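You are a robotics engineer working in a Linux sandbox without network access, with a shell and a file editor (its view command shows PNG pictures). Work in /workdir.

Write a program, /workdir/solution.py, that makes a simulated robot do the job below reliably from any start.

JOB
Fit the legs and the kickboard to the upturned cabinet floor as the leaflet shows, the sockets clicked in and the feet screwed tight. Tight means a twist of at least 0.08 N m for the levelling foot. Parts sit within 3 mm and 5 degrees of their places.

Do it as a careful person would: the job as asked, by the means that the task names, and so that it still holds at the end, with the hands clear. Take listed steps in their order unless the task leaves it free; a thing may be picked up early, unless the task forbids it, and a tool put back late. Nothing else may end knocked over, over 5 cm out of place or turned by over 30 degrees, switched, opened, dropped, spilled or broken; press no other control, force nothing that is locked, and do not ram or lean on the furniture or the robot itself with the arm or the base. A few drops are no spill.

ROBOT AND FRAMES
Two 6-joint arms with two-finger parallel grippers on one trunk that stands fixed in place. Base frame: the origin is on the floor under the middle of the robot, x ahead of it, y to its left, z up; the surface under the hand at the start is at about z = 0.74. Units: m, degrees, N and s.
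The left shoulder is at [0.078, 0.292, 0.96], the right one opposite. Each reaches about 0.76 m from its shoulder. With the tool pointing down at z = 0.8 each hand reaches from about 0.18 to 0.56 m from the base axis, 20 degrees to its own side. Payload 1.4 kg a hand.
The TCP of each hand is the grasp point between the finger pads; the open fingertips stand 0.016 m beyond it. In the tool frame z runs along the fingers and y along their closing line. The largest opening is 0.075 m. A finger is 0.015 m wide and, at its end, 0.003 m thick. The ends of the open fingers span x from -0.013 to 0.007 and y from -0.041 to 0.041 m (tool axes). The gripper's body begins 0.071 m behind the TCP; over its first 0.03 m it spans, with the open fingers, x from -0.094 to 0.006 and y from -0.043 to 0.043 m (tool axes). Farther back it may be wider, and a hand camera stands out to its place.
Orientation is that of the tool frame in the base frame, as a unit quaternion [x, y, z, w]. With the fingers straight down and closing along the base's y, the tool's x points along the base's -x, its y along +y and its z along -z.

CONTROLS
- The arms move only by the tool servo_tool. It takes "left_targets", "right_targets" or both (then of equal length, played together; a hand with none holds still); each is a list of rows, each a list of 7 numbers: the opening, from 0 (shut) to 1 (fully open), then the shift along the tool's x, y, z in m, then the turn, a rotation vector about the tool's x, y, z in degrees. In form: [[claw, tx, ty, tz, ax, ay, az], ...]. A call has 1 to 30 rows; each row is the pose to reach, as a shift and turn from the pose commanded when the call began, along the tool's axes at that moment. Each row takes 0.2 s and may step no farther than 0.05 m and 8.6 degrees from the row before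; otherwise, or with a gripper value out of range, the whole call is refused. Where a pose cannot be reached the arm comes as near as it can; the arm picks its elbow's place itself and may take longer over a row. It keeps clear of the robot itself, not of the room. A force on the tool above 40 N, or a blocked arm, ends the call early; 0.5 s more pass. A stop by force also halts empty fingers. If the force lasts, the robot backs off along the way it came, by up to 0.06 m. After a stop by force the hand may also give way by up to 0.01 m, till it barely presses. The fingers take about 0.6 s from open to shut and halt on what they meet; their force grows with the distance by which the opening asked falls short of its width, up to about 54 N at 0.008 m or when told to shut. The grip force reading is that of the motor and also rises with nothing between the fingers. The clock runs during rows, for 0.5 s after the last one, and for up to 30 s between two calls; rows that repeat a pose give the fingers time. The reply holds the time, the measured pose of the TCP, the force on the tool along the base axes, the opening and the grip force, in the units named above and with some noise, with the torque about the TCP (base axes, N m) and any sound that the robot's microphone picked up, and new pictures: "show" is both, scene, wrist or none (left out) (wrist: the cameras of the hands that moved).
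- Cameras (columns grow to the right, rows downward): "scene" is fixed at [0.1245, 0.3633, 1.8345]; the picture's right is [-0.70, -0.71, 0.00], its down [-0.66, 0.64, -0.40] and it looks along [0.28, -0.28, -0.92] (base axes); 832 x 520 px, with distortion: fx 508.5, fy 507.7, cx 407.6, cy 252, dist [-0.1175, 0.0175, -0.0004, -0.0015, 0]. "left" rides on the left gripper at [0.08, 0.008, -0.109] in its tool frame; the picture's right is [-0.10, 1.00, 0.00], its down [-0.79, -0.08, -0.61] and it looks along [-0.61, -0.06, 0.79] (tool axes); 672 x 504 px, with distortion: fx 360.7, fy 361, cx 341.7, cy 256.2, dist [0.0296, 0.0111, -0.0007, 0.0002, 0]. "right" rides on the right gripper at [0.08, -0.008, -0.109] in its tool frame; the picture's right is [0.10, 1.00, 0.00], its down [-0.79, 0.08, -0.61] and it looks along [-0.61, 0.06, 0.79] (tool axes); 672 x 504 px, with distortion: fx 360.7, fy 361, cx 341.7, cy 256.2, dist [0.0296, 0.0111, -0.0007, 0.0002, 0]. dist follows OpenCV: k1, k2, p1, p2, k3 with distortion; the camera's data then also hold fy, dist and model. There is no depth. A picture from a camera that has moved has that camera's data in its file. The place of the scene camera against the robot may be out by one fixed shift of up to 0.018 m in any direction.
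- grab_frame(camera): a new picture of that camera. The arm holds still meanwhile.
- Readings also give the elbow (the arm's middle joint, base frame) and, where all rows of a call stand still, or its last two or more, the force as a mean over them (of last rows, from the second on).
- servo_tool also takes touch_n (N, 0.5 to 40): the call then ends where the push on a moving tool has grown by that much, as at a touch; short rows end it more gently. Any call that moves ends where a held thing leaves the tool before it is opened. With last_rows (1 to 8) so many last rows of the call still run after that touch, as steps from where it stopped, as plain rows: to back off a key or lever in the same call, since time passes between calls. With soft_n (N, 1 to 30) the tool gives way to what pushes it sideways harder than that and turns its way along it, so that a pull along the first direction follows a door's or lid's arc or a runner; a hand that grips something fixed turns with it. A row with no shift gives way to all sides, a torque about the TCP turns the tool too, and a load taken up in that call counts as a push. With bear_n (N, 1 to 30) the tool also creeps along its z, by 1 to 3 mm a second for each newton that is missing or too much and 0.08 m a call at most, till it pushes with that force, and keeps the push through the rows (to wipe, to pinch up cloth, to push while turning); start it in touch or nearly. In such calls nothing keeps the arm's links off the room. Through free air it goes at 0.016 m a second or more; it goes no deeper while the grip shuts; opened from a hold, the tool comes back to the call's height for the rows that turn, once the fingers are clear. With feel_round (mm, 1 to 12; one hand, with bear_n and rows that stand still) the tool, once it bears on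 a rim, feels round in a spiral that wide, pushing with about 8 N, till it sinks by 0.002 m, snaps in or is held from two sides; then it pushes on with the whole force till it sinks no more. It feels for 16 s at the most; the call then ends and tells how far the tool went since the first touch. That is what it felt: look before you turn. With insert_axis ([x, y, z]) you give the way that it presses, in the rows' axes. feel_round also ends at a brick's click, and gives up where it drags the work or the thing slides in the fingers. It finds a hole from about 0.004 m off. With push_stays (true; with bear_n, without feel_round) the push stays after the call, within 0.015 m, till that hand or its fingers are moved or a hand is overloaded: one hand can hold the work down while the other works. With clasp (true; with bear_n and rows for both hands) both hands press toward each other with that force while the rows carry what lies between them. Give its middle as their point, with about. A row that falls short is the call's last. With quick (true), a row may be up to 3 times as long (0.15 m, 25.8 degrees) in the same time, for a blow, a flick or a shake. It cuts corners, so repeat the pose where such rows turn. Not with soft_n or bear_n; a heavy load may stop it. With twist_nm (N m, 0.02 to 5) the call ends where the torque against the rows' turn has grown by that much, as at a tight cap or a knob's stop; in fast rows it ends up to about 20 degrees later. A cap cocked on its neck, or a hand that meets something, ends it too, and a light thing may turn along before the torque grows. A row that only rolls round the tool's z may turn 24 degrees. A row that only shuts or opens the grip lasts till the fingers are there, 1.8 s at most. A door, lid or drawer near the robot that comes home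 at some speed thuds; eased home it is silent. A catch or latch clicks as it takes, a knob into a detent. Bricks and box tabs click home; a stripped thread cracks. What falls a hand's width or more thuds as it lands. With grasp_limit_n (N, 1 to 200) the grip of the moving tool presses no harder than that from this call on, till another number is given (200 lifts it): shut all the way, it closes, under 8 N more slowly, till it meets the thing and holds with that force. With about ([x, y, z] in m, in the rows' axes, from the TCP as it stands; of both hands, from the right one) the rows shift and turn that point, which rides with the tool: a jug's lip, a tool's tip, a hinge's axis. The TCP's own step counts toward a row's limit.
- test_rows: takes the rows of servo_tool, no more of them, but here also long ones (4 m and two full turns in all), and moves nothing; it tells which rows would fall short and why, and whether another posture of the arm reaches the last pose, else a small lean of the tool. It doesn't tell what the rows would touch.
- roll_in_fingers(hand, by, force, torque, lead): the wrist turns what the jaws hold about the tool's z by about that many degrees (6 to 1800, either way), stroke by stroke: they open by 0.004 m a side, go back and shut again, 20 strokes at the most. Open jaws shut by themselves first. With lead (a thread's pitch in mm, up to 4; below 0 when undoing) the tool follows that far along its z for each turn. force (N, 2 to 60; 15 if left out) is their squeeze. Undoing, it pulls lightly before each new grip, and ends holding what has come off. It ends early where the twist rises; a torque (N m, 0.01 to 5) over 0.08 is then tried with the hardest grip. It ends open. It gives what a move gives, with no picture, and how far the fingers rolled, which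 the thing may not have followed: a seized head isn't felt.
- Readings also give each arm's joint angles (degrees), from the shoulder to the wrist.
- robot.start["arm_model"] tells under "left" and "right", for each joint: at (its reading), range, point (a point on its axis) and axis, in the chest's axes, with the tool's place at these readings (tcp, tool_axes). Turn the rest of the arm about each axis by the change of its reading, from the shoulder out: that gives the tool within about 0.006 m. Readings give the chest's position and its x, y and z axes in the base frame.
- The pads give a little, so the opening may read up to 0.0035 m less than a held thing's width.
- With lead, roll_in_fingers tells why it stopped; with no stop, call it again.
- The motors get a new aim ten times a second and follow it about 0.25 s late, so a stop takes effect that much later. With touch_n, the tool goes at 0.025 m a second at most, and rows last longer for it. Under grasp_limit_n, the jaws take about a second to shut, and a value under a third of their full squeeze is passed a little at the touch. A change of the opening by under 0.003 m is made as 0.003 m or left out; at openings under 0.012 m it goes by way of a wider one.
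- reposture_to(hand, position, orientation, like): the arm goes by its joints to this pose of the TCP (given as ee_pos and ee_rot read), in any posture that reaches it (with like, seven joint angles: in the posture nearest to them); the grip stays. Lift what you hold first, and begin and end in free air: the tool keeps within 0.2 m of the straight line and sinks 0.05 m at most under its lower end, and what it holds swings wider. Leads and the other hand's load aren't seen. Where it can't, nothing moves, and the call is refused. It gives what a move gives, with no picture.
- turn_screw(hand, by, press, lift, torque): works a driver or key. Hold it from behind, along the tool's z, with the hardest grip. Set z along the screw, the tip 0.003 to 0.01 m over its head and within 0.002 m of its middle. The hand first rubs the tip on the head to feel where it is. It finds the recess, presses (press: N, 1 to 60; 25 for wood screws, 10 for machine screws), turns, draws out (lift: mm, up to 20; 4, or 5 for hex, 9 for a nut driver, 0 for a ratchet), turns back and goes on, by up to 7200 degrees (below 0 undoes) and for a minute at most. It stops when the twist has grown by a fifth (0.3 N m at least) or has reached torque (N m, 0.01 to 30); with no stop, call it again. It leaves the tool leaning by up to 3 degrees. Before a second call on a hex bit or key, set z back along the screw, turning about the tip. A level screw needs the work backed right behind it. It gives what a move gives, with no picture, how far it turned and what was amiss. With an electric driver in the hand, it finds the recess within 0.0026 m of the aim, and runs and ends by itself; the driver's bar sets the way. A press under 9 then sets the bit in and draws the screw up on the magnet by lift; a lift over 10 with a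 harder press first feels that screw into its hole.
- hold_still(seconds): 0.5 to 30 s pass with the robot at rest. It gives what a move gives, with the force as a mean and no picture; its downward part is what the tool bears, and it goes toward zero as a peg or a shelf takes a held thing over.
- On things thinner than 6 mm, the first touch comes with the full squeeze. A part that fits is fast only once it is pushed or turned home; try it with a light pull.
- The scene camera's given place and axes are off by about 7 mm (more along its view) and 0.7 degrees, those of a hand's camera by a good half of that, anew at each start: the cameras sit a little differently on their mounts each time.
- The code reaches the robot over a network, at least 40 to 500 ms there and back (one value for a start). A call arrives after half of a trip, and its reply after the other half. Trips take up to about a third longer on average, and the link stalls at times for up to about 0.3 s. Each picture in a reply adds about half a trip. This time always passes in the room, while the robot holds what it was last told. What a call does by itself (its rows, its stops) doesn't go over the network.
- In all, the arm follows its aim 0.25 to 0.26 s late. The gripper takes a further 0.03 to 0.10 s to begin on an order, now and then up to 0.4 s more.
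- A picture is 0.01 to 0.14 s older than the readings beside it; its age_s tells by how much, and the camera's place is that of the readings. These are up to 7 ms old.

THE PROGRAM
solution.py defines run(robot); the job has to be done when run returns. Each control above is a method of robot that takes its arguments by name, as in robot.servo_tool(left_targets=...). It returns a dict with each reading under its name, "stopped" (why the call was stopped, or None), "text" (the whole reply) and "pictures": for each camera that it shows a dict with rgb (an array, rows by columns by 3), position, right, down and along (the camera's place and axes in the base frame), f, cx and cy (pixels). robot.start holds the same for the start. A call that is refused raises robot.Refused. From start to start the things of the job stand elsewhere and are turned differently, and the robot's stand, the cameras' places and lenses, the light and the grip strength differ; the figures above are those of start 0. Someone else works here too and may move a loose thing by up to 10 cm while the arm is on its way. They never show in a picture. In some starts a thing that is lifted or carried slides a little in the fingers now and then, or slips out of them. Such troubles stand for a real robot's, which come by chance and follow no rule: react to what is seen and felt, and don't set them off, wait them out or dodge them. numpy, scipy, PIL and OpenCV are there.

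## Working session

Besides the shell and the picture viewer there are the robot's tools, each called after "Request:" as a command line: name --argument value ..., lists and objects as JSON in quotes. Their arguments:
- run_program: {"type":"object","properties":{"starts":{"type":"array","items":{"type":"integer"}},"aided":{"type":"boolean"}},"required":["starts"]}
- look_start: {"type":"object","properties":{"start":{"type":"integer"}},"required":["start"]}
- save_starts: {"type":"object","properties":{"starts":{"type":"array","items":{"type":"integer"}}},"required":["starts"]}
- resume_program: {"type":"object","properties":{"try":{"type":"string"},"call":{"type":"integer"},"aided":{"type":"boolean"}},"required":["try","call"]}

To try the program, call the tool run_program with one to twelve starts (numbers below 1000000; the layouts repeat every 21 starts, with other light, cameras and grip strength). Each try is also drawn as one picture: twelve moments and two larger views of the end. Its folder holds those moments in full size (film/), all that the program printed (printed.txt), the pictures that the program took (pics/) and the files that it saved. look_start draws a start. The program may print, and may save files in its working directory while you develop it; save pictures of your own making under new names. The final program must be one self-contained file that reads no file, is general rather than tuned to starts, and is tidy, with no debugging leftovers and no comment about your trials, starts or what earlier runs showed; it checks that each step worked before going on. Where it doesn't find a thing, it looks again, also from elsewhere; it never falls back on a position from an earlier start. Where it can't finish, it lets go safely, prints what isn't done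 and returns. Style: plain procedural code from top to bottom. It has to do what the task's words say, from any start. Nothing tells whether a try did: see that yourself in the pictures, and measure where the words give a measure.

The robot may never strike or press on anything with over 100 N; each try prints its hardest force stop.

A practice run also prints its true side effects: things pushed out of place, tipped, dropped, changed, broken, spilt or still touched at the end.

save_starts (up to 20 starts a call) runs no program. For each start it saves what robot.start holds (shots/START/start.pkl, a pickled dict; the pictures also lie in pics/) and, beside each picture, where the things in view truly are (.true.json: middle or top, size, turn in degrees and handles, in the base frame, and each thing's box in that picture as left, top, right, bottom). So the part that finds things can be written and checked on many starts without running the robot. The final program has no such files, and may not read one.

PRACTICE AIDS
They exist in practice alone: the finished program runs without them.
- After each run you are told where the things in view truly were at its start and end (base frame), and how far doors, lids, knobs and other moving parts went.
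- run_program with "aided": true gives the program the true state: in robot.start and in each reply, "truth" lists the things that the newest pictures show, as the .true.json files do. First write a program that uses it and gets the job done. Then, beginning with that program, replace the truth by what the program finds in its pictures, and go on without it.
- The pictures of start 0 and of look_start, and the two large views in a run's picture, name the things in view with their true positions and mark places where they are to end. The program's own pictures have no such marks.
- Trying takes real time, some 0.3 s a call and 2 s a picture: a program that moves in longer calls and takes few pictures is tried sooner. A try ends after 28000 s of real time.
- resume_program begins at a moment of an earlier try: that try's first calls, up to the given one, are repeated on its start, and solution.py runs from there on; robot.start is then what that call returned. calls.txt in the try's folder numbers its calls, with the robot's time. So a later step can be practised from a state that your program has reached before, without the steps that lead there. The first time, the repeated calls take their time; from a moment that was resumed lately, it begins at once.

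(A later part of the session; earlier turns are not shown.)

View /workdir/tmp/a.png

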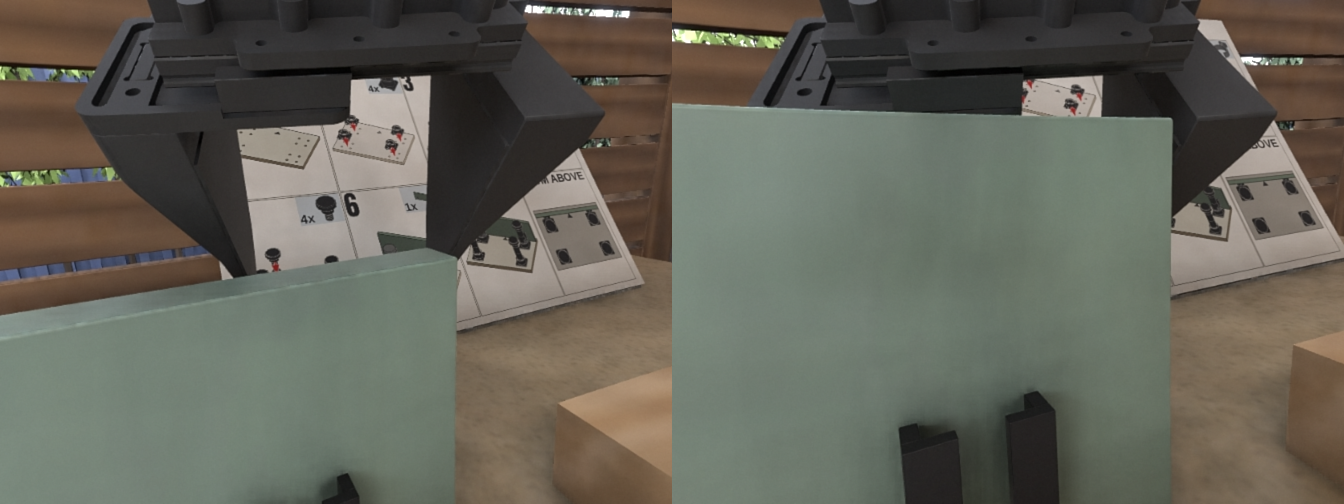

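```bash
cd /workdir && wc -l src/*.py && cat src/p00_head.py src/p30_arm.py
```

```text
   109 src/p00_head.py
   139 src/p10_shapes.py
   211 src/p20_vision.py
   102 src/p30_arm.py
   236 src/p40_moving.py
   246 src/p45_clearance.py
   236 src/p50_calibration.py
   339 src/p55_survey.py
   270 src/p60_planning.py
   229 src/p65_handling.py
   258 src/p70_fitting.py
   114 src/p80_board.py
   107 src/p90_run.py
  2596 total
"""Fit sockets, legs, clips, feet and kickboard to the upturned cabinet floor.

The hand cameras measure everything against edge models of the parts. The floor's holes and
edges also calibrate the arms, whose readings are some millimetres and degrees off.
"""
from itertools import combinations, permutations, product

import cv2
import numpy as np
from scipy import ndimage
from scipy.optimize import least_squares, linear_sum_assignment
from scipy.spatial import ConvexHull
from scipy.spatial.distance import cdist
from scipy.spatial.transform import Rotation

MM = 0.001
DEG = np.pi / 180
TABLE = 0.74
HANDS = ("left", "right")
SIDE = {"left": 1.0, "right": -1.0}
UP = np.array([0.0, 0.0, 1.0])


# ---------------------------------------------------------------- frames

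def rot_about(axis, angle):
    """Turns about a base axis, one for each angle."""
    turn = np.zeros(np.shape(angle) + (3, 3))
    a, b = (axis + 1) % 3, (axis + 2) % 3
    turn[..., axis, axis] = 1
    turn[..., a, a] = turn[..., b, b] = np.cos(angle)
    turn[..., b, a] = np.sin(angle)
    turn[..., a, b] = -turn[..., b, a]
    return turn


def rot_x(angle):
    return rot_about(0, angle)


def rot_y(angle):
    return rot_about(1, angle)


def rot_z(angle):
    return rot_about(2, angle)


def frame(turn=np.eye(3), place=(0, 0, 0)):
    pose = np.zeros(np.broadcast_shapes(turn.shape[:-2], np.shape(place)[:-1]) + (4, 4))
    pose[..., :3, :3], pose[..., :3, 3], pose[..., 3, 3] = turn, place, 1
    return pose


def inverse(pose):
    back = np.swapaxes(pose[..., :3, :3], -1, -2)
    return frame(back, -(back @ pose[..., :3, 3:])[..., 0])


def apply(pose, points):
    """Points carried by one pose, or the same points by each of many poses."""
    points = np.asarray(points, float)
    place = pose[..., None, :3, 3] if points.ndim > 1 else pose[..., :3, 3]
    return points @ np.swapaxes(pose[..., :3, :3], -1, -2) + place


def shifted(pose, by):
    return frame(pose[..., :3, :3], pose[..., :3, 3] + by)


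def turn_of(vector):
    return cv2.Rodrigues(np.asarray(vector, float))[0]


def vector_of(turn):
    return Rotation.from_matrix(turn).as_rotvec()


def moved(pose, step):
    """The pose shifted and turned about its own origin, along the base axes."""
    return frame(turn_of(step[3:]) @ pose[:3, :3], pose[:3, 3] + step[:3])


def step_between(old, new):
    turn = new[..., :3, :3] @ np.swapaxes(old[..., :3, :3], -1, -2)
    return np.concatenate([new[..., :3, 3] - old[..., :3, 3], vector_of(turn)], -1)


def yaw_of(pose):
    return np.arctan2(pose[1, 0] - pose[0, 1], pose[0, 0] + pose[1, 1])


def tilt_of(pose):
    return np.arccos(np.clip(pose[2, 2], -1, 1))


def wrap(angle, period=2 * np.pi):
    return (angle + period / 2) % period - period / 2


def unit(vector):
    return vector / (np.linalg.norm(vector, axis=-1, keepdims=True) + 1e-12)


def spread(millimetres, degrees):
    """Standard deviations of a pose step."""
    return np.r_[np.ones(3) * millimetres * MM, np.ones(3) * degrees * DEG]


# ---------------------------------------------------------------- arm geometry

SHOULDER = {hand: np.array([0.06, 0.3 * SIDE[hand], 0.9599]) for hand in HANDS}
LOWEST = np.array([-100, -50, 24, -84, 6, -114]) * DEG
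HIGHEST = np.array([125, 114, 168, 84, 174, 114]) * DEG
MIDWAY = np.array([20, 30, 90, 40, 90, 0]) * DEG
DOWN = np.diag([-1.0, 1.0, -1.0])
# Carries poses as an arm reads them to where they are; the robot doesn't stand quite level.
STANCE = {hand: np.eye(4) for hand in HANDS}


def chain(hand, q):
    """Tool pose, joint places and joint axes; q may hold many postures."""
    side, q = SIDE[hand], np.asarray(q)
    base = STANCE[hand][:3, :3] @ rot_z(-side * q[..., 0])
    upper = base @ rot_y(q[..., 1])
    fore = upper @ rot_y(q[..., 2] - np.pi / 2)
    wrist = fore @ rot_y(q[..., 3])
    swung = wrist @ rot_z(side * (q[..., 4] - np.pi / 2))
    rolled = swung @ rot_x(-side * q[..., 5])
    links = [0 * base[..., 0], 0.02 * base[..., 0], 0.264 * upper[..., 2],
             fore @ (0.245, 0, 0.06), 0.074 * wrist[..., 0], 0 * base[..., 0]]
    places = apply(STANCE[hand], SHOULDER[hand]) + np.cumsum(np.stack(links, -2), -2)
    axes = np.stack([-side * base[..., 2], base[..., 1], base[..., 1], base[..., 1],
                     side * wrist[..., 2], -side * swung[..., 0]], -2)
    tool = frame(rolled @ rot_y(np.pi / 2), places[..., 5, :] + rolled @ (0.1663, 0, -0.044))
    return tool, places, axes


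def tool_at(hand, q):
    return chain(hand, q)[0]


def jacobian(hand, q, point=None):
    tool, places, axes = chain(hand, q)
    return np.vstack([np.cross(axes, (tool[:3, 3] if point is None else point) - places).T, axes.T])


def joints_for(hand, tool):
    """The posture for each tool pose; the elbow comes out straight where it is too far."""
    tool = inverse(STANCE[hand]) @ tool
    side, turn = SIDE[hand], tool[..., :3, :3]
    centre = tool[..., :3, 3] - turn @ (0.044, 0, 0.1663) - SHOULDER[hand]
    bearing = np.arctan2(centre[..., 1], centre[..., 0])
    local = rot_z(-bearing) @ turn
    dip = wrap(np.arctan2(-local[..., 2, 2], local[..., 0, 2]) - np.pi / 2) + np.pi / 2
    swing = np.arcsin(np.clip(local[..., 1, 2], -1, 1))
    rest = rot_z(-swing) @ rot_y(-dip) @ local
    roll = np.arctan2(rest[..., 2, 1], rest[..., 1, 1])
    out = np.hypot(centre[..., 0], centre[..., 1]) - 0.02 - 0.074 * np.cos(dip)
    up = centre[..., 2] + 0.074 * np.sin(dip)
    upper, fore = 0.264, np.hypot(0.245, 0.06)
    bend = np.arccos(np.clip((out ** 2 + up ** 2 - upper ** 2 - fore ** 2) / (2 * upper * fore),
                             -1, 1))
    lift = np.arctan2(out, up) - np.arctan2(fore * np.sin(bend), upper + fore * np.cos(bend))
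    elbow = bend + np.arctan2(0.06, 0.245)
    return np.stack([-side * bearing, lift, elbow, dip - lift - elbow + np.pi / 2,
                     np.pi / 2 + side * swing, -side * roll], -1)


def leeway(q):
    """The angle that is left to the nearest joint limit."""
    return np.minimum(q - LOWEST, HIGHEST - q).min(-1)


def bearing_of(hand, point):
    away = point - SHOULDER[hand]
    return np.arctan2(away[..., 1], away[..., 0])


def hand_turn(yaw, pitch, lean=0.0):
    """Fingers down, pitched away from the camera's side, then turned about the vertical."""
    return rot_z(yaw) @ rot_y(-np.asarray(pitch)) @ rot_x(lean) @ DOWN


def weight_torques(hand, q):
    tool, places, axes = chain(hand, q)
    middles = (places[..., 1:4, :] + places[..., 2:5, :]) / 2
    masses = [(1.47, middles[..., 0, :], 2), (0.98, middles[..., 1, :], 3),
              (0.47, middles[..., 2, :], 4), (1.0, places[..., 5, :] + 0.07 * tool[..., :3, 2], 6)]
    return sum((np.cross(point[..., None, :] - places, -9.8 * mass * UP) * axes).sum(-1)
               * (np.arange(6) < carriers) for mass, point, carriers in masses)


# An arm's errors: joint offsets, the camera's seat, sag per N m, joint gains, and its stance.
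ERRORS = np.r_[np.zeros(12), np.array([0, 0.02, 0.12, 0.4, 0.15, 0]) * DEG, np.zeros(11)]
ERROR_SPREAD = np.r_[np.full(6, 1.6 * DEG), spread(3, 0.6),
                     np.array([0.01, 0.03, 0.1, 0.3, 0.5, 0.01]) * DEG, np.full(6, 0.003),
                     0.002, 0.002, 0.004, 0.6 * DEG, 0.9 * DEG]
PLAY = np.array([0.15, 0.02, 0.0, 0.09, 0.13, 0.07]) * DEG


def joint_error(hand, q, way, errors):
    """True minus read joint angles; way tells to which side each motor pulls."""
    return (errors[:6] + errors[12:18] * weight_torques(hand, q) + errors[18:24] * (q - MIDWAY)
            - PLAY * way)


def stance_of(hand, errors):
    return moved(frame(place=SHOULDER[hand]), np.r_[errors[24:], 0]) @ frame(place=-SHOULDER[hand])
```

```bash
cd /workdir && cat src/p40_moving.py src/p45_clearance.py
```

```text
# ---------------------------------------------------------------- moving

WORLD = {}
ARMS = {}
STIFFNESS = np.array([80.0, 80.0, 80.0, 12.0, 10.0, 10.0])
FRICTION = np.array([0.42, 1.35, 1.05, 1.05, 0.95, 0.68]) * DEG
RUN_UP = np.array([1.0, 1.8, 1.5, -3.0, 1.6, 1.3]) * DEG
WIDEST = 0.075
BOARD_WEIGHT = 3.2


def picture_pose(picture):
    turn = Rotation.from_matrix(np.c_[picture["right"], picture["down"], picture["along"]])
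    return frame(turn.as_matrix(), picture["position"])


def read_joints(hand, reply):
    """The joint readings, sharpened by the finer reading of the tool's pose."""
    q = np.array(reply[hand + "_joint angles"])[[0, 1, 3, 4, 5, 6]] * DEG
    read = STANCE[hand] @ frame(Rotation.from_quat(reply[hand + "_ee_rot"]).as_matrix(),
                                reply[hand + "_ee_pos"])
    scale = spread(0.1, 0.08)
    rows = np.vstack([jacobian(hand, q) / scale[:, None], np.eye(6) / (0.04 * DEG)])
    misses = np.r_[step_between(tool_at(hand, q), read) / scale, np.zeros(6)]
    return q + np.linalg.lstsq(rows, misses, rcond=None)[0]


def begin(robot):
    WORLD.update(robot=robot, reply=robot.start, things=[], sightings=[], sounds="", floor=None,
                 views=[], failed=[], plan={}, known=False, ground=None,
                 random=np.random.default_rng(0),
                 white={hand: np.full(3, 180.0) for hand in HANDS})
    for hand in HANDS:
        STANCE[hand] = np.eye(4)
        q = read_joints(hand, robot.start)
        ARMS[hand] = {
            "q": q, "aim": q, "way": np.zeros(6), "claw": 1.0, "held": None, "opening": WIDEST,
            "errors": ERRORS.copy(), "calibrated": False, "drag": np.c_[np.zeros(6), FRICTION],
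            "doubt": np.tile(np.diag([0.7, 0.2]) ** 2, (6, 1, 1)),
            "picture": robot.start["pictures"][hand],
            "seat": inverse(tool_at(hand, q)) @ picture_pose(robot.start["pictures"][hand])}


def burden(hand, q):
    """How far the weight of the board, if the hand holds it, bends each joint."""
    held = ARMS[hand]["held"]
    if not held or held["thing"]["kind"] != "board":
        return np.zeros(6)
    middle = apply(tool_at(hand, q) @ held["grip"], 0.055 * UP)
    return jacobian(hand, q, middle)[2] * BOARD_WEIGHT / STIFFNESS


def note(reply):
    """Take over the readings of a reply."""
    WORLD["reply"] = reply
    WORLD["sounds"] += str(reply.get("heard") or "")
    for hand, arm in ARMS.items():
        arm["q"] = read_joints(hand, reply)
        arm["opening"] = reply[hand + "_opening"]
        lag = arm["aim"] - arm["q"] - arm["drag"][:, 0] - burden(hand, arm["q"])
        arm["way"] = np.tanh(3 * lag / FRICTION)
    return reply


def posture(hand):
    """The true joint angles."""
    arm = ARMS[hand]
    return arm["q"] + joint_error(hand, arm["q"], arm["way"], arm["errors"])


def tool_now(hand):
    return tool_at(hand, posture(hand))


def as_read(hand, q, way=0.0):
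    errors = ARMS[hand]["errors"]
    return q - joint_error(hand, q - errors[:6], way, errors)


def row_lengths(hand, postures):
    """The length of each step between postures, in rows at full speed."""
    tools = tool_at(hand, postures)
    steps = step_between(tools[:-1], tools[1:])
    return np.maximum(np.linalg.norm(steps[:, :3], axis=1) / 0.042,
                      np.linalg.norm(steps[:, 3:], axis=1) / (7.5 * DEG))


def rows_through(hand, aims):
    """The aims with as many more between them as the robot needs."""
    rows = []
    for last, aim in zip([ARMS[hand]["aim"]] + aims, aims):
        size = 4 * row_lengths(hand, np.linspace(last, aim, 5)).max()
        rows += list(np.linspace(last, aim, int(size) + 2)[1:])
    return rows


def paced(hand, path, paces):
    """Postures, one a row, along a path; they keep under its paces, start gently and end gently."""
    along = np.r_[0, np.cumsum(row_lengths(hand, path) + 1e-9)]
    limits = np.ones(len(path)) * paces
    limits[[0, -1]] = np.minimum(limits[[0, -1]], 0.15)
    speeds = np.sqrt((limits ** 2 + 0.4 * np.abs(along[:, None] - along)).min(1))
    times = np.r_[0, np.cumsum(2 * np.diff(along) / (speeds[1:] + speeds[:-1]))]
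    ticks = np.linspace(0, times[-1], int(times[-1]) + 2)[1:]
    return np.column_stack([np.interp(ticks, times, angles) for angles in path.T])


def send(hand, aims, claw=None, **options):
    """Play joint aims, one a row. After a stop the robot aims at where the arm stands."""
    arm = ARMS[hand]
    arm["claw"] = arm["claw"] if claw is None else float(np.clip(claw, 0, 1))
    aims = np.clip(aims, LOWEST - np.array([3, 3, 6, 3, 3, 3]) * DEG, HIGHEST + 3 * DEG)
    while len(aims):
        steps = inverse(tool_at(hand, arm["aim"])) @ tool_at(hand, aims[:30])
        turns = vector_of(steps[:, :3, :3]) / DEG
        count = np.cumprod(np.linalg.norm(turns, axis=1) < 90).sum()
        rows = np.c_[np.full(len(steps), arm["claw"]), steps[:, :3, 3], turns][:count]
        extra = {key: value for key, value in options.items() if key != "show" or count == len(aims)}
        reply = WORLD["robot"].servo_tool(**{hand + "_targets": rows.tolist()}, **extra)
        arm["aim"], aims = aims[count - 1], aims[count:]
        if reply["stopped"]:
            arm["aim"] = read_joints(hand, reply)
            loosen(hand, 1.0)
            return note(reply)
        note(reply)
        if any(key.startswith(hand + " hand out of reach") for key in reply):
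            far = row_lengths(hand, np.array([arm["q"], arm["aim"]]))[0] > 0.75
            reply = dict(take_aim(hand), stopped="out of reach" if far else None, pictures={})
            if far:
                return reply
            aims = np.array(rows_through(hand, list(aims)))
    return reply


def loosen(hand, degrees):
    """Allow for a change of what lies between the aims and the joints."""
    ARMS[hand]["doubt"][:, 0, 0] += degrees ** 2


def friction_share(hand, q):
    """The friction in the second joint grows with its load."""
    return np.where(np.arange(6) == 1, 0.3 + 0.085 * np.abs(weight_torques(hand, q)), 1.0)


def learn_drag(hand, before, sides):
    """Update the sag and friction of the joints that were just driven to these sides."""
    arm = ARMS[hand]
    went = (arm["q"] - before) * sides / DEG
    lag = arm["aim"] - arm["q"] - burden(hand, arm["q"])
    for j in np.nonzero(sides)[0]:
        doubt = arm["doubt"][j] + np.diag([0.04, 0.005])
        row = np.array([1.0, sides[j] * friction_share(hand, arm["q"])[j]])
        miss = lag[j] - row @ arm["drag"][j]
        if went[j] > 0.35 or miss * sides[j] > 0:
            gain = doubt @ row / (row @ doubt @ row + 0.3 ** 2)
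            arm["drag"][j] += gain * miss
            doubt = doubt - np.outer(gain, row @ doubt)
        arm["drag"][j, 1] = np.clip(arm["drag"][j, 1], 0.5 * FRICTION[j], 1.6 * FRICTION[j])
        arm["doubt"][j] = doubt


def follow(hand, postures, claw=None, load=0.0, rest=1, **options):
    """Move through true postures, one a row, leading each joint by its friction.

    load holds joint torques to add; rest is the number of rows for which the last one is kept.
    """
    arm = ARMS[hand]
    last, way, aims = posture(hand), np.zeros(6), []
    for q in np.atleast_2d(postures):
        moves = np.abs(q - last) > 0.1 * DEG
        way = np.where(moves, np.sign(q - last), way)
        side = np.where(way != 0, way, arm["way"])
        friction = arm["drag"][:, 1] * friction_share(hand, q) * (side + way) / 2
        aims.append(as_read(hand, q, side) + arm["drag"][:, 0] + friction + load / STIFFNESS
                    + burden(hand, q))
        last = np.where(moves, q, last)
    return send(hand, np.array(rows_through(hand, aims) + aims[-1:] * rest), claw, **options)


def sweep(hand, postures, pace, **options):
    """Move smoothly through postures."""
    return follow(hand, paced(hand, filled([posture(hand), *postures]), pace), **options)


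def filled(postures):
    """The postures with more between them, in small steps."""
    return np.vstack([np.linspace(a, b, int(np.abs(a - b).max() / (2 * DEG)) + 2)
                      for a, b in zip(postures, postures[1:])])


def glide(hand, goal, pace=0.3, **options):
    """Move the tool along the straight way to a pose."""
    start = tool_now(hand)
    poses = [moved(start, part * step_between(start, goal)) for part in np.linspace(0, 1, 7)[1:]]
    return sweep(hand, joints_for(hand, np.array(poses)), pace, **options)


def run_in(hand, q, joints=1.0, **options):
    """Come down to a posture with a run-up for the joints; from rest they would jump."""
    start = q - joints * RUN_UP
    unhindered(hand, sweep(hand, [start], 0.25))
    before = ARMS[hand]["q"]
    reply = unhindered(hand, follow(hand, np.linspace(start, q, 6)[1:], rest=2, **options))
    if q[2] > 34 * DEG:
        learn_drag(hand, before, np.sign(joints * RUN_UP))
    return reply


def trim(hand, point, miss, **options):
    """Make up for a level miss of a point by the wrist alone, which stops more exactly."""
    q = posture(hand)
    q[3:5] -= np.linalg.solve(jacobian(hand, q, point)[:2, 3:5], miss[:2])
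    return run_in(hand, q, np.array([0, 0, 0, 0.6, 1, 0]), **options)


def relax(hand, **options):
    """Stop pushing."""
    return follow(hand, posture(hand), **options)


def set_claw(hand, opening, rows=4, **options):
    return send(hand, np.array([ARMS[hand]["aim"]] * rows), opening / WIDEST, **options)


def take_aim(hand):
    """Give the arm a known aim again, after the robot has cut a move short."""
    arm = ARMS[hand]
    aim = arm["q"] + arm["drag"][:, 0] + burden(hand, arm["q"])
    tool = inverse(STANCE[hand]) @ tool_at(hand, aim)
    turn = Rotation.from_matrix(tool[:3, :3]).as_quat()
    reply = WORLD["robot"].reposture_to(hand=hand, position=tool[:3, 3].tolist(),
                                        orientation=turn.tolist())
    arm["aim"] = aim
    return note(reply)


# ---------------------------------------------------------------- keeping clear

# What each thing takes up, in mm: middle, half sizes, and whether it is round about z.
BULK = {
    "socket": [((0, 0, 8), (29, 29, 8), False), ((0, 0, 27), (23, 23, 11), True)],
    "leg": [((0, 0, 47.5), (16, 16, 47.5), True)],
    "foot": [((0, 0, 15), (10, 10, 15), True), ((0, 0, 39), (17, 17, 9), True),
             ((0, 0, 56), (27, 27, 8), True)],
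    "clip": [((0, 0, 8), (21, 21, 8), True), ((0, 29, 8), (10, 10, 8), False)],
    "floor": [((0, 0, -8), (170, 120, 8), False)],
    "board": [((0, 0, 57.5), (170, 8, 57.5), False), ((-115, -12, 38), (15, 5, 16), False),
              ((115, -12, 38), (15, 5, 16), False)],
    "stand": [((0, 0, 15), (69, 30, 15), False)],
    "block": [((0, 0, 21), (78, 78, 21), False)],
    "leaflet": [((0, 0, z + 19), (215, 97 - 0.36 * z, 19), False) for z in range(0, 265, 38)],
    "trunk": [((40, 0, 800), (146, 456, 58), False), ((-20, 0, 1300), (75, 75, 500), True)],
    "shoulders": [((60, y, 900), (72, 72, 120), True) for y in (-300, 300)],
}
TRUNK = {"kind": "trunk", "pose": np.eye(4)}


def finger_balls():
    balls = []
    for z, far, radius in ((14, -10, 2), (7, -13, 2), (0, -18, 2.5), (-8, -25, 3.5), (-17, -33, 5),
                           (-28, -42, 7), (-42, -55, 10), (-58, -85, 11)):
        for x in np.linspace(7 - radius, far + radius, int(-far / (6 + radius)) + 2):
            balls.append((x, radius, z, radius))
    return np.array(balls) * MM


FINGER_BALLS = finger_balls()
BODY_BALLS = MM * np.array(
    [(x, y, -82, 14) for x in (-80, -56, -32, -8) for y in (-32, -11, 11, 32)]
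    + [(-44, 0, -120, 34), (-44, 0, -160, 38), (15, 0, -125, 8), (35, 0, -122, 8),
       (55, 0, -119, 8)]
    + [(x, y, z, radius) for x, z, radius in ((78, -118, 12), (88, -137, 18)) for y in (-6, 6)])


def skin(kind):
    """Points on a thing's surface."""
    points = []
    for middle, half, round_ in BULK[kind]:
        if round_:
            points.append(middle + prism(circle(half[0], 12), -half[2], half[2]))
            points.append(middle + layers((circle(half[0], 12), 0)))
        else:
            points.append(np.add(middle, box(*(np.linspace(-h, h, int(h / 12) + 2) for h in half))))
    return np.vstack(points) * MM


SKINS = {kind: skin(kind) for kind in ("socket", "leg", "foot", "clip", "board")}


def distance_to(thing, points):
    back, shape = inverse(thing["pose"]) / MM, np.shape(points)[:-1]
    local = (back[:3, :3] @ np.reshape(points, (-1, 3)).T + back[:3, 3:]).astype(np.float32)
    nearest = np.inf
    for middle, half, round_ in BULK[thing["kind"]]:
        x, y, z = (np.abs(row - at) for row, at in zip(local, middle))
        out = [np.sqrt(x * x + y * y) - half[0]] if round_ else [x - half[0], y - half[1]]
        out.append(z - half[2])
        nearest = np.minimum(nearest, np.sqrt(sum(np.maximum(way, 0) ** 2 for way in out))
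                             + np.minimum(np.maximum.reduce(out), 0))
    return nearest.reshape(shape) * MM


def hand_balls(opening):
    finger = FINGER_BALLS + (0, opening / 2, 0, 0)
    return np.vstack([finger, finger * (1, -1, 1, 1), BODY_BALLS])


def arm_balls(hand, q):
    """Middles and radii of balls that cover the arm's links."""
    places = chain(hand, q)[1]
    spots = [(1, 0.5, 0.045), (1, 1.0, 0.06), (2, 0.25, 0.05), (2, 0.5, 0.04), (2, 0.75, 0.04),
             (2, 1.0, 0.045), (3, 0.6, 0.05)]
    middles = [places[..., j, :] * (1 - part) + places[..., j + 1, :] * part for j, part, _ in spots]
    return np.stack(middles, -2), np.array([radius for _, _, radius in spots])


def gaps(middles, radii, things, table=True):
    """The least distance of each row of balls from the things; far ones aren't measured.

    The distance from a thing counts only in part where it has a "care" of more than 1.
    """
    gap = (middles[..., 2] - radii).min(-1) - TABLE if table else np.ones(middles.shape[:-2])
    centres = (middles[:, 0] + middles[:, -1]) / 2
    size = np.sqrt(((middles - centres[:, None]) ** 2 @ np.ones(3)).max(-1)) + radii.max()
    for thing in things:
        care = thing.get("care", 1)
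        near = distance_to(thing, centres) - size < np.minimum(gap * care, 0.06)
        if near.any():
            gap[near] = np.minimum(gap[near],
                                   (distance_to(thing, middles[near]) - radii).min(-1) / care)
    return gap


def obstacles(*but):
    held = [arm["held"]["thing"] for arm in ARMS.values() if arm["held"]]
    return [t for t in WORLD["things"] if not any(t is other for other in list(but) + held)]


def drawn(*but):
    """The things that show in pictures, and aren't held."""
    return obstacles(*but) + [TRUNK]


def other_hand(hand):
    return HANDS[hand == "left"]


def clearance(hand, postures, opening, things, load=np.zeros((0, 4))):
    """For each posture, how clear the arm is of the things, and of the robot by its readings."""
    balls, things = np.vstack([hand_balls(opening), load]), things + [TRUNK]
    gap = np.minimum(gaps(apply(tool_at(hand, postures), balls[:, :3]), balls[:, 3], things),
                     gaps(*arm_balls(hand, postures), things))
    postures = as_read(hand, postures)
    own, sizes = arm_balls(hand, postures)
    middles = apply(tool_at(hand, postures), balls[:, :3])
    body = [{"kind": kind, "pose": STANCE[hand]} for kind in ("trunk", "shoulders")]
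    upper = np.sqrt((middles - own[:, :1]) ** 2 @ np.ones(3)) - balls[:, 3] - 0.055
    return gap, np.min([gaps(middles, balls[:, 3], body, False) - 0.004, upper.min(-1),
                        gaps(own, sizes, body[:1], False)], 0)


def load_balls(hand):
    """Points that cover what the hand holds, as balls."""
    held = ARMS[hand]["held"]
    points = apply(held["grip"], SKINS[held["thing"]["kind"]]) if held else np.zeros((0, 3))
    return np.c_[points, np.zeros(len(points))]


def rough_balls(hand, q):
    """A few balls that cover the whole arm."""
    balls = MM * np.array([(-10, 0, -10, 50), (-44, 0, -75, 75), (-44, 0, -150, 45),
                           (30, 0, -120, 20), (80, 0, -114, 25)])
    return np.vstack([np.column_stack(arm_balls(hand, q)),
                      np.c_[apply(tool_at(hand, q), balls[:, :3]), balls[:, 3]]])


def room(hand, postures):
    """For each posture, how clear the arm and its load are of the things and the robot."""
    postures, opening = np.atleast_2d(postures), ARMS[hand]["opening"]
    held = ARMS[other_hand(hand)]["held"]
    loads = [dict(held["thing"], pose=part_now(other_hand(hand)))] if held else []
    gap = np.minimum(*clearance(hand, postures, opening, obstacles() + loads, load_balls(hand)))
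    balls = np.vstack([hand_balls(opening), load_balls(hand)])
    own, sizes = arm_balls(hand, postures)
    middles = np.concatenate([apply(tool_at(hand, postures), balls[:, :3]), own], -2)
    for *middle, radius in rough_balls(other_hand(hand), posture(other_hand(hand))):
        apart = np.linalg.norm(middles - middle, axis=-1) - np.r_[balls[:, 3], sizes] - radius
        gap = np.minimum(gap, apart.min(-1) - 0.01)
    return gap


def way_room(hand, postures):
    """What room a way has to spare; near its ends it needs no more than they have."""
    path = filled(postures)
    gap = room(hand, path)
    places = tool_at(hand, path)[:, :3, 3]
    wanted, needed = 0.03, 0.012
    for end in (0, -1):
        apart = np.linalg.norm(places - places[end], axis=1) + 0.1 * np.abs(path - path[end]).max(1)
        wanted = np.minimum(wanted, gap[end] - 0.003 + 0.25 * apart)
        needed = np.minimum(needed, gap[end] - 0.006 + 0.06 * apart)
    return (gap - wanted).min() if (gap > needed).all() else -np.inf


def lifted(hand, q, height):
    """The posture that has the hand and its load above that height, tipped as little as it can."""
    tool, _, axes = chain(hand, q)
    balls = np.vstack([hand_balls(ARMS[hand]["opening"]), load_balls(hand)])
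    outward = np.cross(axes[1], UP)
    for tip, back in sorted(product(range(0, 50, 4), range(0, 30, 2)), key=lambda c: c[0] + 3 * c[1]):
        pose = moved(tool, np.r_[-0.01 * back * outward, -tip * DEG * axes[1]])
        rise = height - (apply(pose, balls[:, :3])[:, 2] - balls[:, 3]).min()
        if rise <= 0 and not tip and not back:
            return q
        higher = joints_for(hand, shifted(pose, max(rise, 0) * UP))
        if leeway(higher) > min(leeway(q), 0):
            return higher
    return q


def way_out(hand, q, height):
    """The clearest way from a posture up to a height: at once, or drawn back first."""
    tool = tool_at(hand, q)
    inward = unit((SHOULDER[hand] - tool[:3, 3]) * (1, 1, 0))
    shifts = np.array([0 * UP, 0.03 * UP, -0.05 * tool[:3, 2], 0.03 * unit(UP + inward)])
    best, most = [q], -np.inf
    for back in joints_for(hand, shifted(tool, shifts)):
        if most < 0 and leeway(back) > min(leeway(q), 0) - 2 * DEG:
            way = [q, back, lifted(hand, back, height)]
            best, most = max((best, most), (way, way_room(hand, way)), key=lambda pair: pair[1])
    return best


def ways_to(hand, goal):
    """Ways worth trying: over all that may stand on the table, unless the goal is near."""
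    start, ends = posture(hand), []
    if np.abs(step_between(*tool_at(hand, np.array([start, goal]))) / spread(120, 25)).max() < 1:
        yield [start, goal]
    for height in (0.87, 0.9, 0.93, 0.97, 1.02):
        first, last = way_out(hand, start, height), way_out(hand, goal, height)[::-1]
        ends.append((first, last))
        yield first + last
        yield first + [lifted(hand, (first[-1] + last[0]) / 2, height)] + last
    for first, last in ends * 14:
        between = np.array([first[-1], last[0]]) + WORLD["random"].normal(0, 18 * DEG, (2, 6))
        yield first + list(np.clip(between, LOWEST, HIGHEST)) + last


def plan_way(hand, goal):
    """Postures that lead to the goal, raised as far as the things on the way need it."""
    best, most = None, -np.inf
    for tried, way in enumerate(ways_to(hand, goal)):
        spare = way_room(hand, way)
        if spare > most:
            best, most = way, spare
        if most > -0.0004 * tried:
            break
    return best


def unhindered(hand, reply):
    if reply["stopped"]:
        raise RuntimeError("the %s arm was stopped: %s" % (hand, reply["stopped"]))
    return reply


def travel(hand, goal, pace=0.9, **options):
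    """Go to a posture by a clear way, the slower the less room it has."""
    way = plan_way(hand, goal)
    if way is None:
        raise RuntimeError("the %s arm has no clear way" % hand)
    path = filled(way)
    paces = np.clip(room(hand, path) / 0.065, 0.2, pace)
    return unhindered(hand, follow(hand, paced(hand, path, paces), **options))


def park(hand):
    goal = np.array([-35, -25, 75, 60, 90, 0]) * DEG
    if np.abs(posture(hand) - goal).max() > 6 * DEG:
        travel(hand, goal)
```

```bash
cd /workdir && cat src/p55_survey.py
```

```text
# ---------------------------------------------------------------- finding the things on the table

def level_grid(low, high, step):
    """Points on the table between two corners, in rows along y."""
    xs, ys = (np.arange(a, b, step) for a, b in zip(low, high))
    return np.stack(np.meshgrid(xs, ys, [TABLE], indexing="ij"), -1)[:, :, 0]


AREA = np.array([(0.15, -0.62), (0.95, 0.72)])
CELL = 0.005
PLACES = level_grid(*AREA, CELL)
LEVELS = (np.arange(28) + 0.7) * CELL
COUNTS = {"socket": 4, "leg": 4, "clip": 2, "foot": 4, "board": 1}
# The ways in which a thing may lie: tilt, and the range and step of its headings.
RESTS = {"socket": [(0, 90, 15), (180, 90, 15), (105, 360, 20)],
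         "leg": [(0, 1, 1), (90, 360, 15)],
         "foot": [(0, 1, 1), (180, 1, 1), (50, 360, 20), (68, 360, 20), (85, 360, 20)],
         "clip": [(0, 360, 15)], "board": [(0, 180, 3)], "block": [(0, 90, 3)],
         "leaflet": [(0, 180, 2)]}


def survey_postures(hand, count, earlier):
    """Postures whose pictures show the hand's side of the table from sides not yet seen."""
    cells = level_grid(*AREA, 0.04).reshape(-1, 3) + 0.03 * UP
    cells = cells[(SIDE[hand] * cells[:, 1] > -0.03) & (cells[:, 0] < 0.79 + 0.07 * SIDE[hand])]
    aims = cells[WORLD["random"].integers(len(cells), size=5000)]
    postures = high_and_clear(hand, lookouts(hand, aims, (0.28, 0.5), len(aims)), 0.935)
    cameras = np.array([*(tool_at(hand, postures) @ ARMS[hand]["seat"]),
                        *(view["pose"] for view in earlier)])
    local = apply(inverse(cameras), cells)
    x, y = np.moveaxis(local[..., :2] / np.maximum(local[..., 2:], 0.01), -1, 0)
    rays = cells - cameras[:, None, :3, 3]
    worth = ((np.abs(x) < 0.8) & (y > -0.6) & (y < np.where(np.abs(x) > 0.5, 0.05, -0.13))
             ) * np.minimum(0.4 / np.linalg.norm(rays, axis=-1), 1) ** 2
    rays, chosen = unit(rays), []
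    for thing in things_of("board", "leaflet") + [TRUNK] * bool(earlier):
        for back in np.arange(0, 0.25, 0.015):
            worth *= distance_to(thing, cells - back * rays) > 0
    taken = list(range(len(postures), len(cameras)))
    while len(chosen) < count:
        if not taken:
            chosen.append(np.argmax(worth[:len(postures)].sum(1)))
        k = taken.pop() if taken else chosen[-1]
        worth = worth * (1 - np.sqrt(worth[k] / (worth.max(0) + 1e-9))
                         * np.clip(0.9 - np.linalg.norm(rays - rays[k], axis=-1), 0.45, 1))
    return list(postures[chosen])


def survey_tour(hand, count, earlier):
    todo, views = survey_postures(hand, count, earlier), []
    while todo:
        near = int(np.argmin([np.abs(q - posture(hand)).sum() for q in todo]))
        views.append(hand_view(hand, travel(hand, todo.pop(near), claw=1.0, rest=2, show="wrist")))
    return views


def colour_maps(view, things):
    """Where a view shows each colour, and how far it sees there before a known thing; half size."""
    red, green, blue = cv2.split(cv2.GaussianBlur(view["rgb"], (0, 0), 1.0)[::2, ::2] + 0.02)
    rays = to_rays(view, 2 * np.indices(red.shape)[::-1].reshape(2, -1).T) @ view["pose"][:3, :3]
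    material, depth, _ = (a.reshape(red.shape) for a in cast(view, things + view["own"], rays[:, :2]))
    level = (red + green + blue) / 3
    dark, cool, verdant = level < 0.36, red < 1.18 * blue, green > 1.06 * red
    masks = {GREEN: verdant & ~dark, WOOD: red > 1.16 * green,
             WHITE: (red < 1.25 * blue) & ~verdant & (material != WHITE),
             BLACK: dark | cool & ~verdant & ((level < 0.55) | (material != WHITE))}
    maps = {colour: np.where(ndimage.maximum_filter(mask, 2), 1, np.where(dark, 0, -1))
            for colour, mask in masks.items()}
    return maps, np.where(ndimage.maximum_filter(material == HAND, 9),
                          ndimage.minimum_filter(depth, 9), ndimage.minimum_filter(depth, 3))


def volumes(views, things, colours):
    """Per colour and cell over the table, how well the views agree that the cell is of it."""
    points = (PLACES[:, :, None] + LEVELS[:, None] * UP).reshape(-1, 3).astype(np.float32)
    hits, misses = np.zeros((2, len(colours), len(points)), np.float32)
    for view in views:
        maps, depth = colour_maps(view, things)
        back = inverse(view["pose"]).astype(np.float32)
        x, y, z = back[:3, :3] @ points.T + back[:3, 3:]
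        seen = np.nonzero((np.abs(x) < z) & (np.abs(y) < 0.75 * z))[0]
        pixels = to_pixels(view, np.c_[x[seen], y[seen]] / z[seen, None])
        inside = inside_picture(view, pixels, 2)
        seen, (column, row) = seen[inside], np.rint(pixels[inside] / 2).astype(int).T
        weight = np.minimum(0.45 / z[seen], 1) ** 2 * (z[seen] < depth[row, column])
        for k, colour in enumerate(colours):
            value = maps[colour][row, column]
            hits[k, seen] += weight * (value > 0)
            misses[k, seen] += weight * (value < 0)
    agreement = np.exp(-misses / (0.6 + 0.12 * hits)) * (hits + 0.2) / (hits + 0.6)
    return agreement.reshape(len(colours), *PLACES.shape[:2], len(LEVELS))


def corners(kind):
    return np.vstack([piece["points"] for piece in SHAPES[kind]])


def resting(kind, turn):
    """The pose in which a thing, turned so, just touches the level plane z = 0."""
    return frame(turn, -(corners(kind) @ turn.T)[:, 2].min() * UP)


def template(kind, pose, levels):
    """Weights on cells: for those inside the thing, against those just outside of it."""
    points = apply(pose, corners(kind))
    half = int(np.abs(points[:, :2]).max() / CELL) + 4
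    across = np.arange(-half, half + 1) * CELL
    cells = np.stack(np.meshgrid(across, across, levels[levels < points[:, 2].max() + 0.016],
                                 indexing="ij"), -1)
    local = apply(inverse(pose), cells.reshape(-1, 3))
    gap = np.min([(local @ piece["planes"][:, :3].T + piece["planes"][:, 3]).max(1)
                  for piece in SHAPES[kind]], 0).reshape(cells.shape[:3])
    inside, shell = gap < 0.0005, (gap > 0.005) & (gap < 0.014)
    return (inside / inside.sum() - shell / shell.sum()).astype(np.float32)


def ground_at(points):
    """The height of what a part would stand on: table, cabinet floor, block or a hole in it."""
    ground = np.full(points.shape[:-1], TABLE)
    for thing in things_of("floor", "block"):
        local = np.abs(apply(inverse(thing["pose"]), points)[..., :2])
        if thing["kind"] == "floor":
            ground[(local < (0.17, 0.12)).all(-1)] = FLOOR_TOP
        else:
            ground[(local < 0.078).all(-1)] = TABLE + 0.041
            ground[np.linalg.norm(local - 0.04, axis=-1) < 0.008] = TABLE + 0.012
    return ground


def match(volume, kind, rest, levels=slice(None)):
    """For each place on the table, the best score of a way to lie, and the pose that has it."""
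    tilt, period, step = rest
    poses = np.array([resting(kind, rot_z(yaw * DEG) @ rot_x(tilt * DEG))
                      for yaw in range(0, period, step)])
    ground = ground_at(PLACES) - TABLE
    raises = np.rint(ground / CELL).astype(int)
    scores = np.zeros((len(poses), *ground.shape))
    for pose, score in zip(poses, scores):
        weights = np.moveaxis(template(kind, pose, LEVELS[levels]), 2, 0)
        for raised in np.unique(raises):
            slabs = np.moveaxis(volume[:, :, raised:][:, :, levels], 2, 0)
            score += (raises == raised) * sum(
                cv2.filter2D(slab, -1, weight, borderType=cv2.BORDER_REPLICATE)
                for slab, weight in zip(slabs, weights))
    return scores.max(0), shifted(poses[scores.argmax(0)], PLACES + ground[..., None] * UP)


def peak(scores):
    return np.unravel_index(scores.argmax(), scores.shape)


def fit_turned(views, thing, slack, reaches):
    """Fit a thing's edges; a leg's spigot and a foot's flats hardly show how they are turned."""
    others = drawn(thing)
    fit = fit_edges(views, [thing], others, slack, reaches)
    turns = {"leg": (-30, 30), "foot": (-10, 10)}.get(thing["kind"], ()) if fit["share"] > 0.5 else ()
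    return max([fit] + [fit_edges(views, [dict(thing, pose=fit["pose"] @ frame(rot_z(turn * DEG)))],
                                  others, slack, (4, 3, reaches[-1])) for turn in turns],
               key=lambda fit: fit["share"])


def slack_of(thing):
    """How far a thing at rest may be from where it is thought to be."""
    if thing["kind"] == "board":
        return spread(10, 4)
    if abs(thing["pose"][2, 2]) < np.cos(10 * DEG):
        return spread(10, 12)
    return np.array([0.01, 0.01, 0.001, 0.004, 0.004, 0.2])


def confirm(views, thing, slack=None):
    """Fit a thing in the views that show it best, and tell the share and count of agreeing edges."""
    others, slack = drawn(thing), slack_of(thing) if slack is None else slack
    counts = np.array([len(visible_edges(view, [thing], others, 4, 6.0)[0]) for view in views])
    views = [views[k] for k in np.argsort(-counts)[:5] if counts[k] > max(0.4 * counts.max(), 4)]
    placed = dict(thing, pose=fit_turned(views, thing, slack, (12, 8, 5, 3))["pose"])
    fits = [fit_edges([view], [placed], others, slack / 3, (4, 2), spacing=2.0) for view in views]
    dbg("confirm", thing["kind"], (middle_of(placed) / MM).round(), tilt_of(placed["pose"]) / DEG, np.mean([f["share"] for f in fits] or [0.0]))  #D
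    return dict(placed, share=np.mean([fit["share"] for fit in fits] or [0.0]),
                count=sum(fit["count"] for fit in fits), edges=sum(fit["edges"] for fit in fits))


def find_fixture(views, volume, kind, levels):
    """Add the block or the board, from the best places of its colour."""
    scores, poses = match(volume, kind, RESTS[kind][0], levels)
    for _ in range(8):
        pose = poses[peak(scores)]
        thing = max((confirm(views, {"kind": kind, "pose": pose @ frame(rot_z(turn))})
                     for turn in (0, np.pi)), key=lambda thing: thing["count"] * thing["share"])
        if thing["share"] > 0.58:
            WORLD["things"].append(thing)
            return
        scores[np.linalg.norm(PLACES - pose[:3, 3], axis=-1) < 0.02] = 0


def overlaps(thing, depth):
    points = np.vstack([apply(thing["pose"], SKINS[thing["kind"]]), middle_of(thing)])
    return any(distance_to(other, points).min() < -depth for other in obstacles(thing)
               if other["kind"] in COUNTS or other["kind"] == "stand")


def best_part(views, guesses, least):
    found = [confirm(views, thing) for thing in guesses if not overlaps(thing, 0.008)]
    return max((thing for thing in found if thing["share"] > least and not overlaps(thing, 0.005)),
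               key=lambda thing: thing["share"], default=None)


def swung(thing, angle):
    """The thing turned about the vertical through its middle."""
    middle = middle_of(thing)
    return dict(thing, pose=frame(rot_z(angle), middle) @ shifted(thing["pose"], -middle))


def find_parts(views, volume):
    """Add the loose parts, the clearest first; at each place all likely ways to lie compete."""
    maps = []
    for kind in ("socket", "leg", "clip", "foot"):
        for rest in RESTS[kind] * (len(things_of(kind)) < COUNTS[kind]):
            scores, poses = match(volume, kind, rest)
            maps.append((kind, rest[0], scores, poses, middle_of({"kind": kind, "pose": poses})))
    for thing in things_of(*COUNTS):
        for _, _, scores, _, middles in maps:
            scores[distance_to(thing, middles) < 0.004] = 0
    for _ in range(45):
        maps = [m for m in maps if len(things_of(m[0])) < COUNTS[m[0]] and m[2].max() > 0.28]
        if not maps:
            break
        most, middle = max(((m[2].max(), m[4][peak(m[2])]) for m in maps), key=lambda pair: pair[0])
        upright, fallen = [], []
        for kind, tilt, scores, poses, middles in maps:
            apart = np.linalg.norm((middles - middle)[..., :2], axis=-1)
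            place = peak(scores * (apart < 0.02))
            if scores[place] > 0.65 * most:
                (fallen if tilt else upright).append({"kind": kind, "pose": poses[place]})
            scores[apart < 0.012] = 0
        dbg("part", (middle / MM).round(), most)  #D
        turned = [swung(thing, turn * DEG) for thing in fallen for turn in range(45, 360, 45)
                  if tilt_of(thing["pose"]) < 3 and most > 0.45]
        thing = (best_part(views, upright, 0.78 - 0.25 * most) or best_part(views, fallen, 0.75)
                 or best_part(views, turned, 0.68))
        if thing:
            WORLD["things"].append(thing)
            for _, _, scores, _, middles in maps:
                scores[distance_to(thing, middles) < 0.012] = 0


def things_of(*kinds):
    return [t for t in WORLD["things"] if t["kind"] in kinds]


def middle_of(thing):
    points = corners(thing["kind"])
    return apply(thing["pose"], (0, 0, (points[:, 2].min() + points[:, 2].max()) / 2))


def check_things(views):
    """Forget the parts that aren't where they were; the one at hand has to show that it is."""
    for thing in things_of(*COUNTS):
        found = confirm(views, thing)
        unseen = found["edges"] < 60 and thing is not WORLD["plan"].get("thing")
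        if found["share"] < (0.3 if "seat" in thing else 0.6) and not unseen:
            WORLD["things"] = obstacles(thing)
        elif "seat" not in thing and found["share"] >= 0.6:
            thing["pose"] = found["pose"]


def check_seat(views):
    """Look whether the part at hand has ended on its seat, fitted or not."""
    thing, seat = WORLD["plan"].get("thing"), WORLD["plan"].get("seat")
    if seat is None or "seat" in thing or thing["kind"] == "board":
        return
    kind, floor = thing["kind"], WORLD["floor"]["pose"]
    home = floor @ home_of(kind, seat, yaw_of(inverse(floor) @ thing["pose"]))
    everything, WORLD["things"] = WORLD["things"], obstacles(thing)
    found = max((confirm(views, {"kind": kind, "pose": over(home, height)}, spread(4, 3))
                 for height in np.arange(0, FITS[kind][1] + 0.005, 0.009)), key=lambda t: t["share"])
    if found["share"] < 0.66:
        WORLD["things"] = everything
        return
    pose = seated_pose(kind, seat, inverse(floor) @ found["pose"])
    WORLD["things"].append(found if pose is None else dict(found, pose=pose, seat=seat))


def find_things(views):
    """Find what is missing."""
    if not (things_of("block") and things_of("board")):
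        green, wood = volumes(views, drawn(), (GREEN, WOOD))
        if not things_of("block"):
            find_fixture(views, wood, "block", slice(5, 12, 2))
        if not things_of("board"):
            find_fixture(views, green, "board", slice(1, None, 4))
    if things_of("board") and not things_of("stand"):
        WORLD["things"].append({"kind": "stand",
                                "pose": standing(things_of("board")[0]["pose"], TABLE)})
    if not things_of("leaflet"):
        white, = volumes(views, drawn(), (WHITE,))
        scores, poses = match(white, "leaflet", RESTS["leaflet"][0], slice(0, 3))
        dbg("leaflet", scores.max(), poses[peak(scores)][:2, 3], yaw_of(poses[peak(scores)]) / DEG)  #D
        if scores.max() > 0.2:
            WORLD["things"].append({"kind": "leaflet", "pose": poses[peak(scores)]})
    if missing_parts():
        find_parts(views, volumes(views, drawn(), (BLACK,))[0])


def missing_parts():
    return [kind for kind, count in COUNTS.items() if len(things_of(kind)) < count]


def refind_floor(views):
    """Follow the floor if it has been moved."""
    fits = [fit for fit in map(sight_floor, views[::2]) if fit]
    if fits:
        pose = standing(max(fits, key=lambda fit: fit["count"] * fit["share"])["pose"], FLOOR_TOP)
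        if np.abs(step_between(WORLD["floor"]["pose"], pose) / spread(4, 1)).max() > 1:
            move_floor(pose)


def survey():
    """Look over the table, and again from other places while something is missing."""
    views, WORLD["views"] = [place_view(view) for view in WORLD["views"]], []
    for tours, count in enumerate((10, 6, 6)):
        for hand in HANDS[::-1]:
            park(other_hand(hand))
            views += survey_tour(hand, count, views if tours else [])
        dbg_views(views)  #D
        if not tours and WORLD["ground"] is not None:
            refind_floor(views)
            check_seat(views)
            check_things(views)
        find_things(views)
        dbg_world()  #D
        if not missing_parts():
            break
    if WORLD["ground"] is None:
        points = np.vstack([apply(t["pose"], corners(t["kind"])) for t in WORLD["things"]])
        WORLD["ground"] = ConvexHull(points[:, :2]).equations
    WORLD["known"] = True
```

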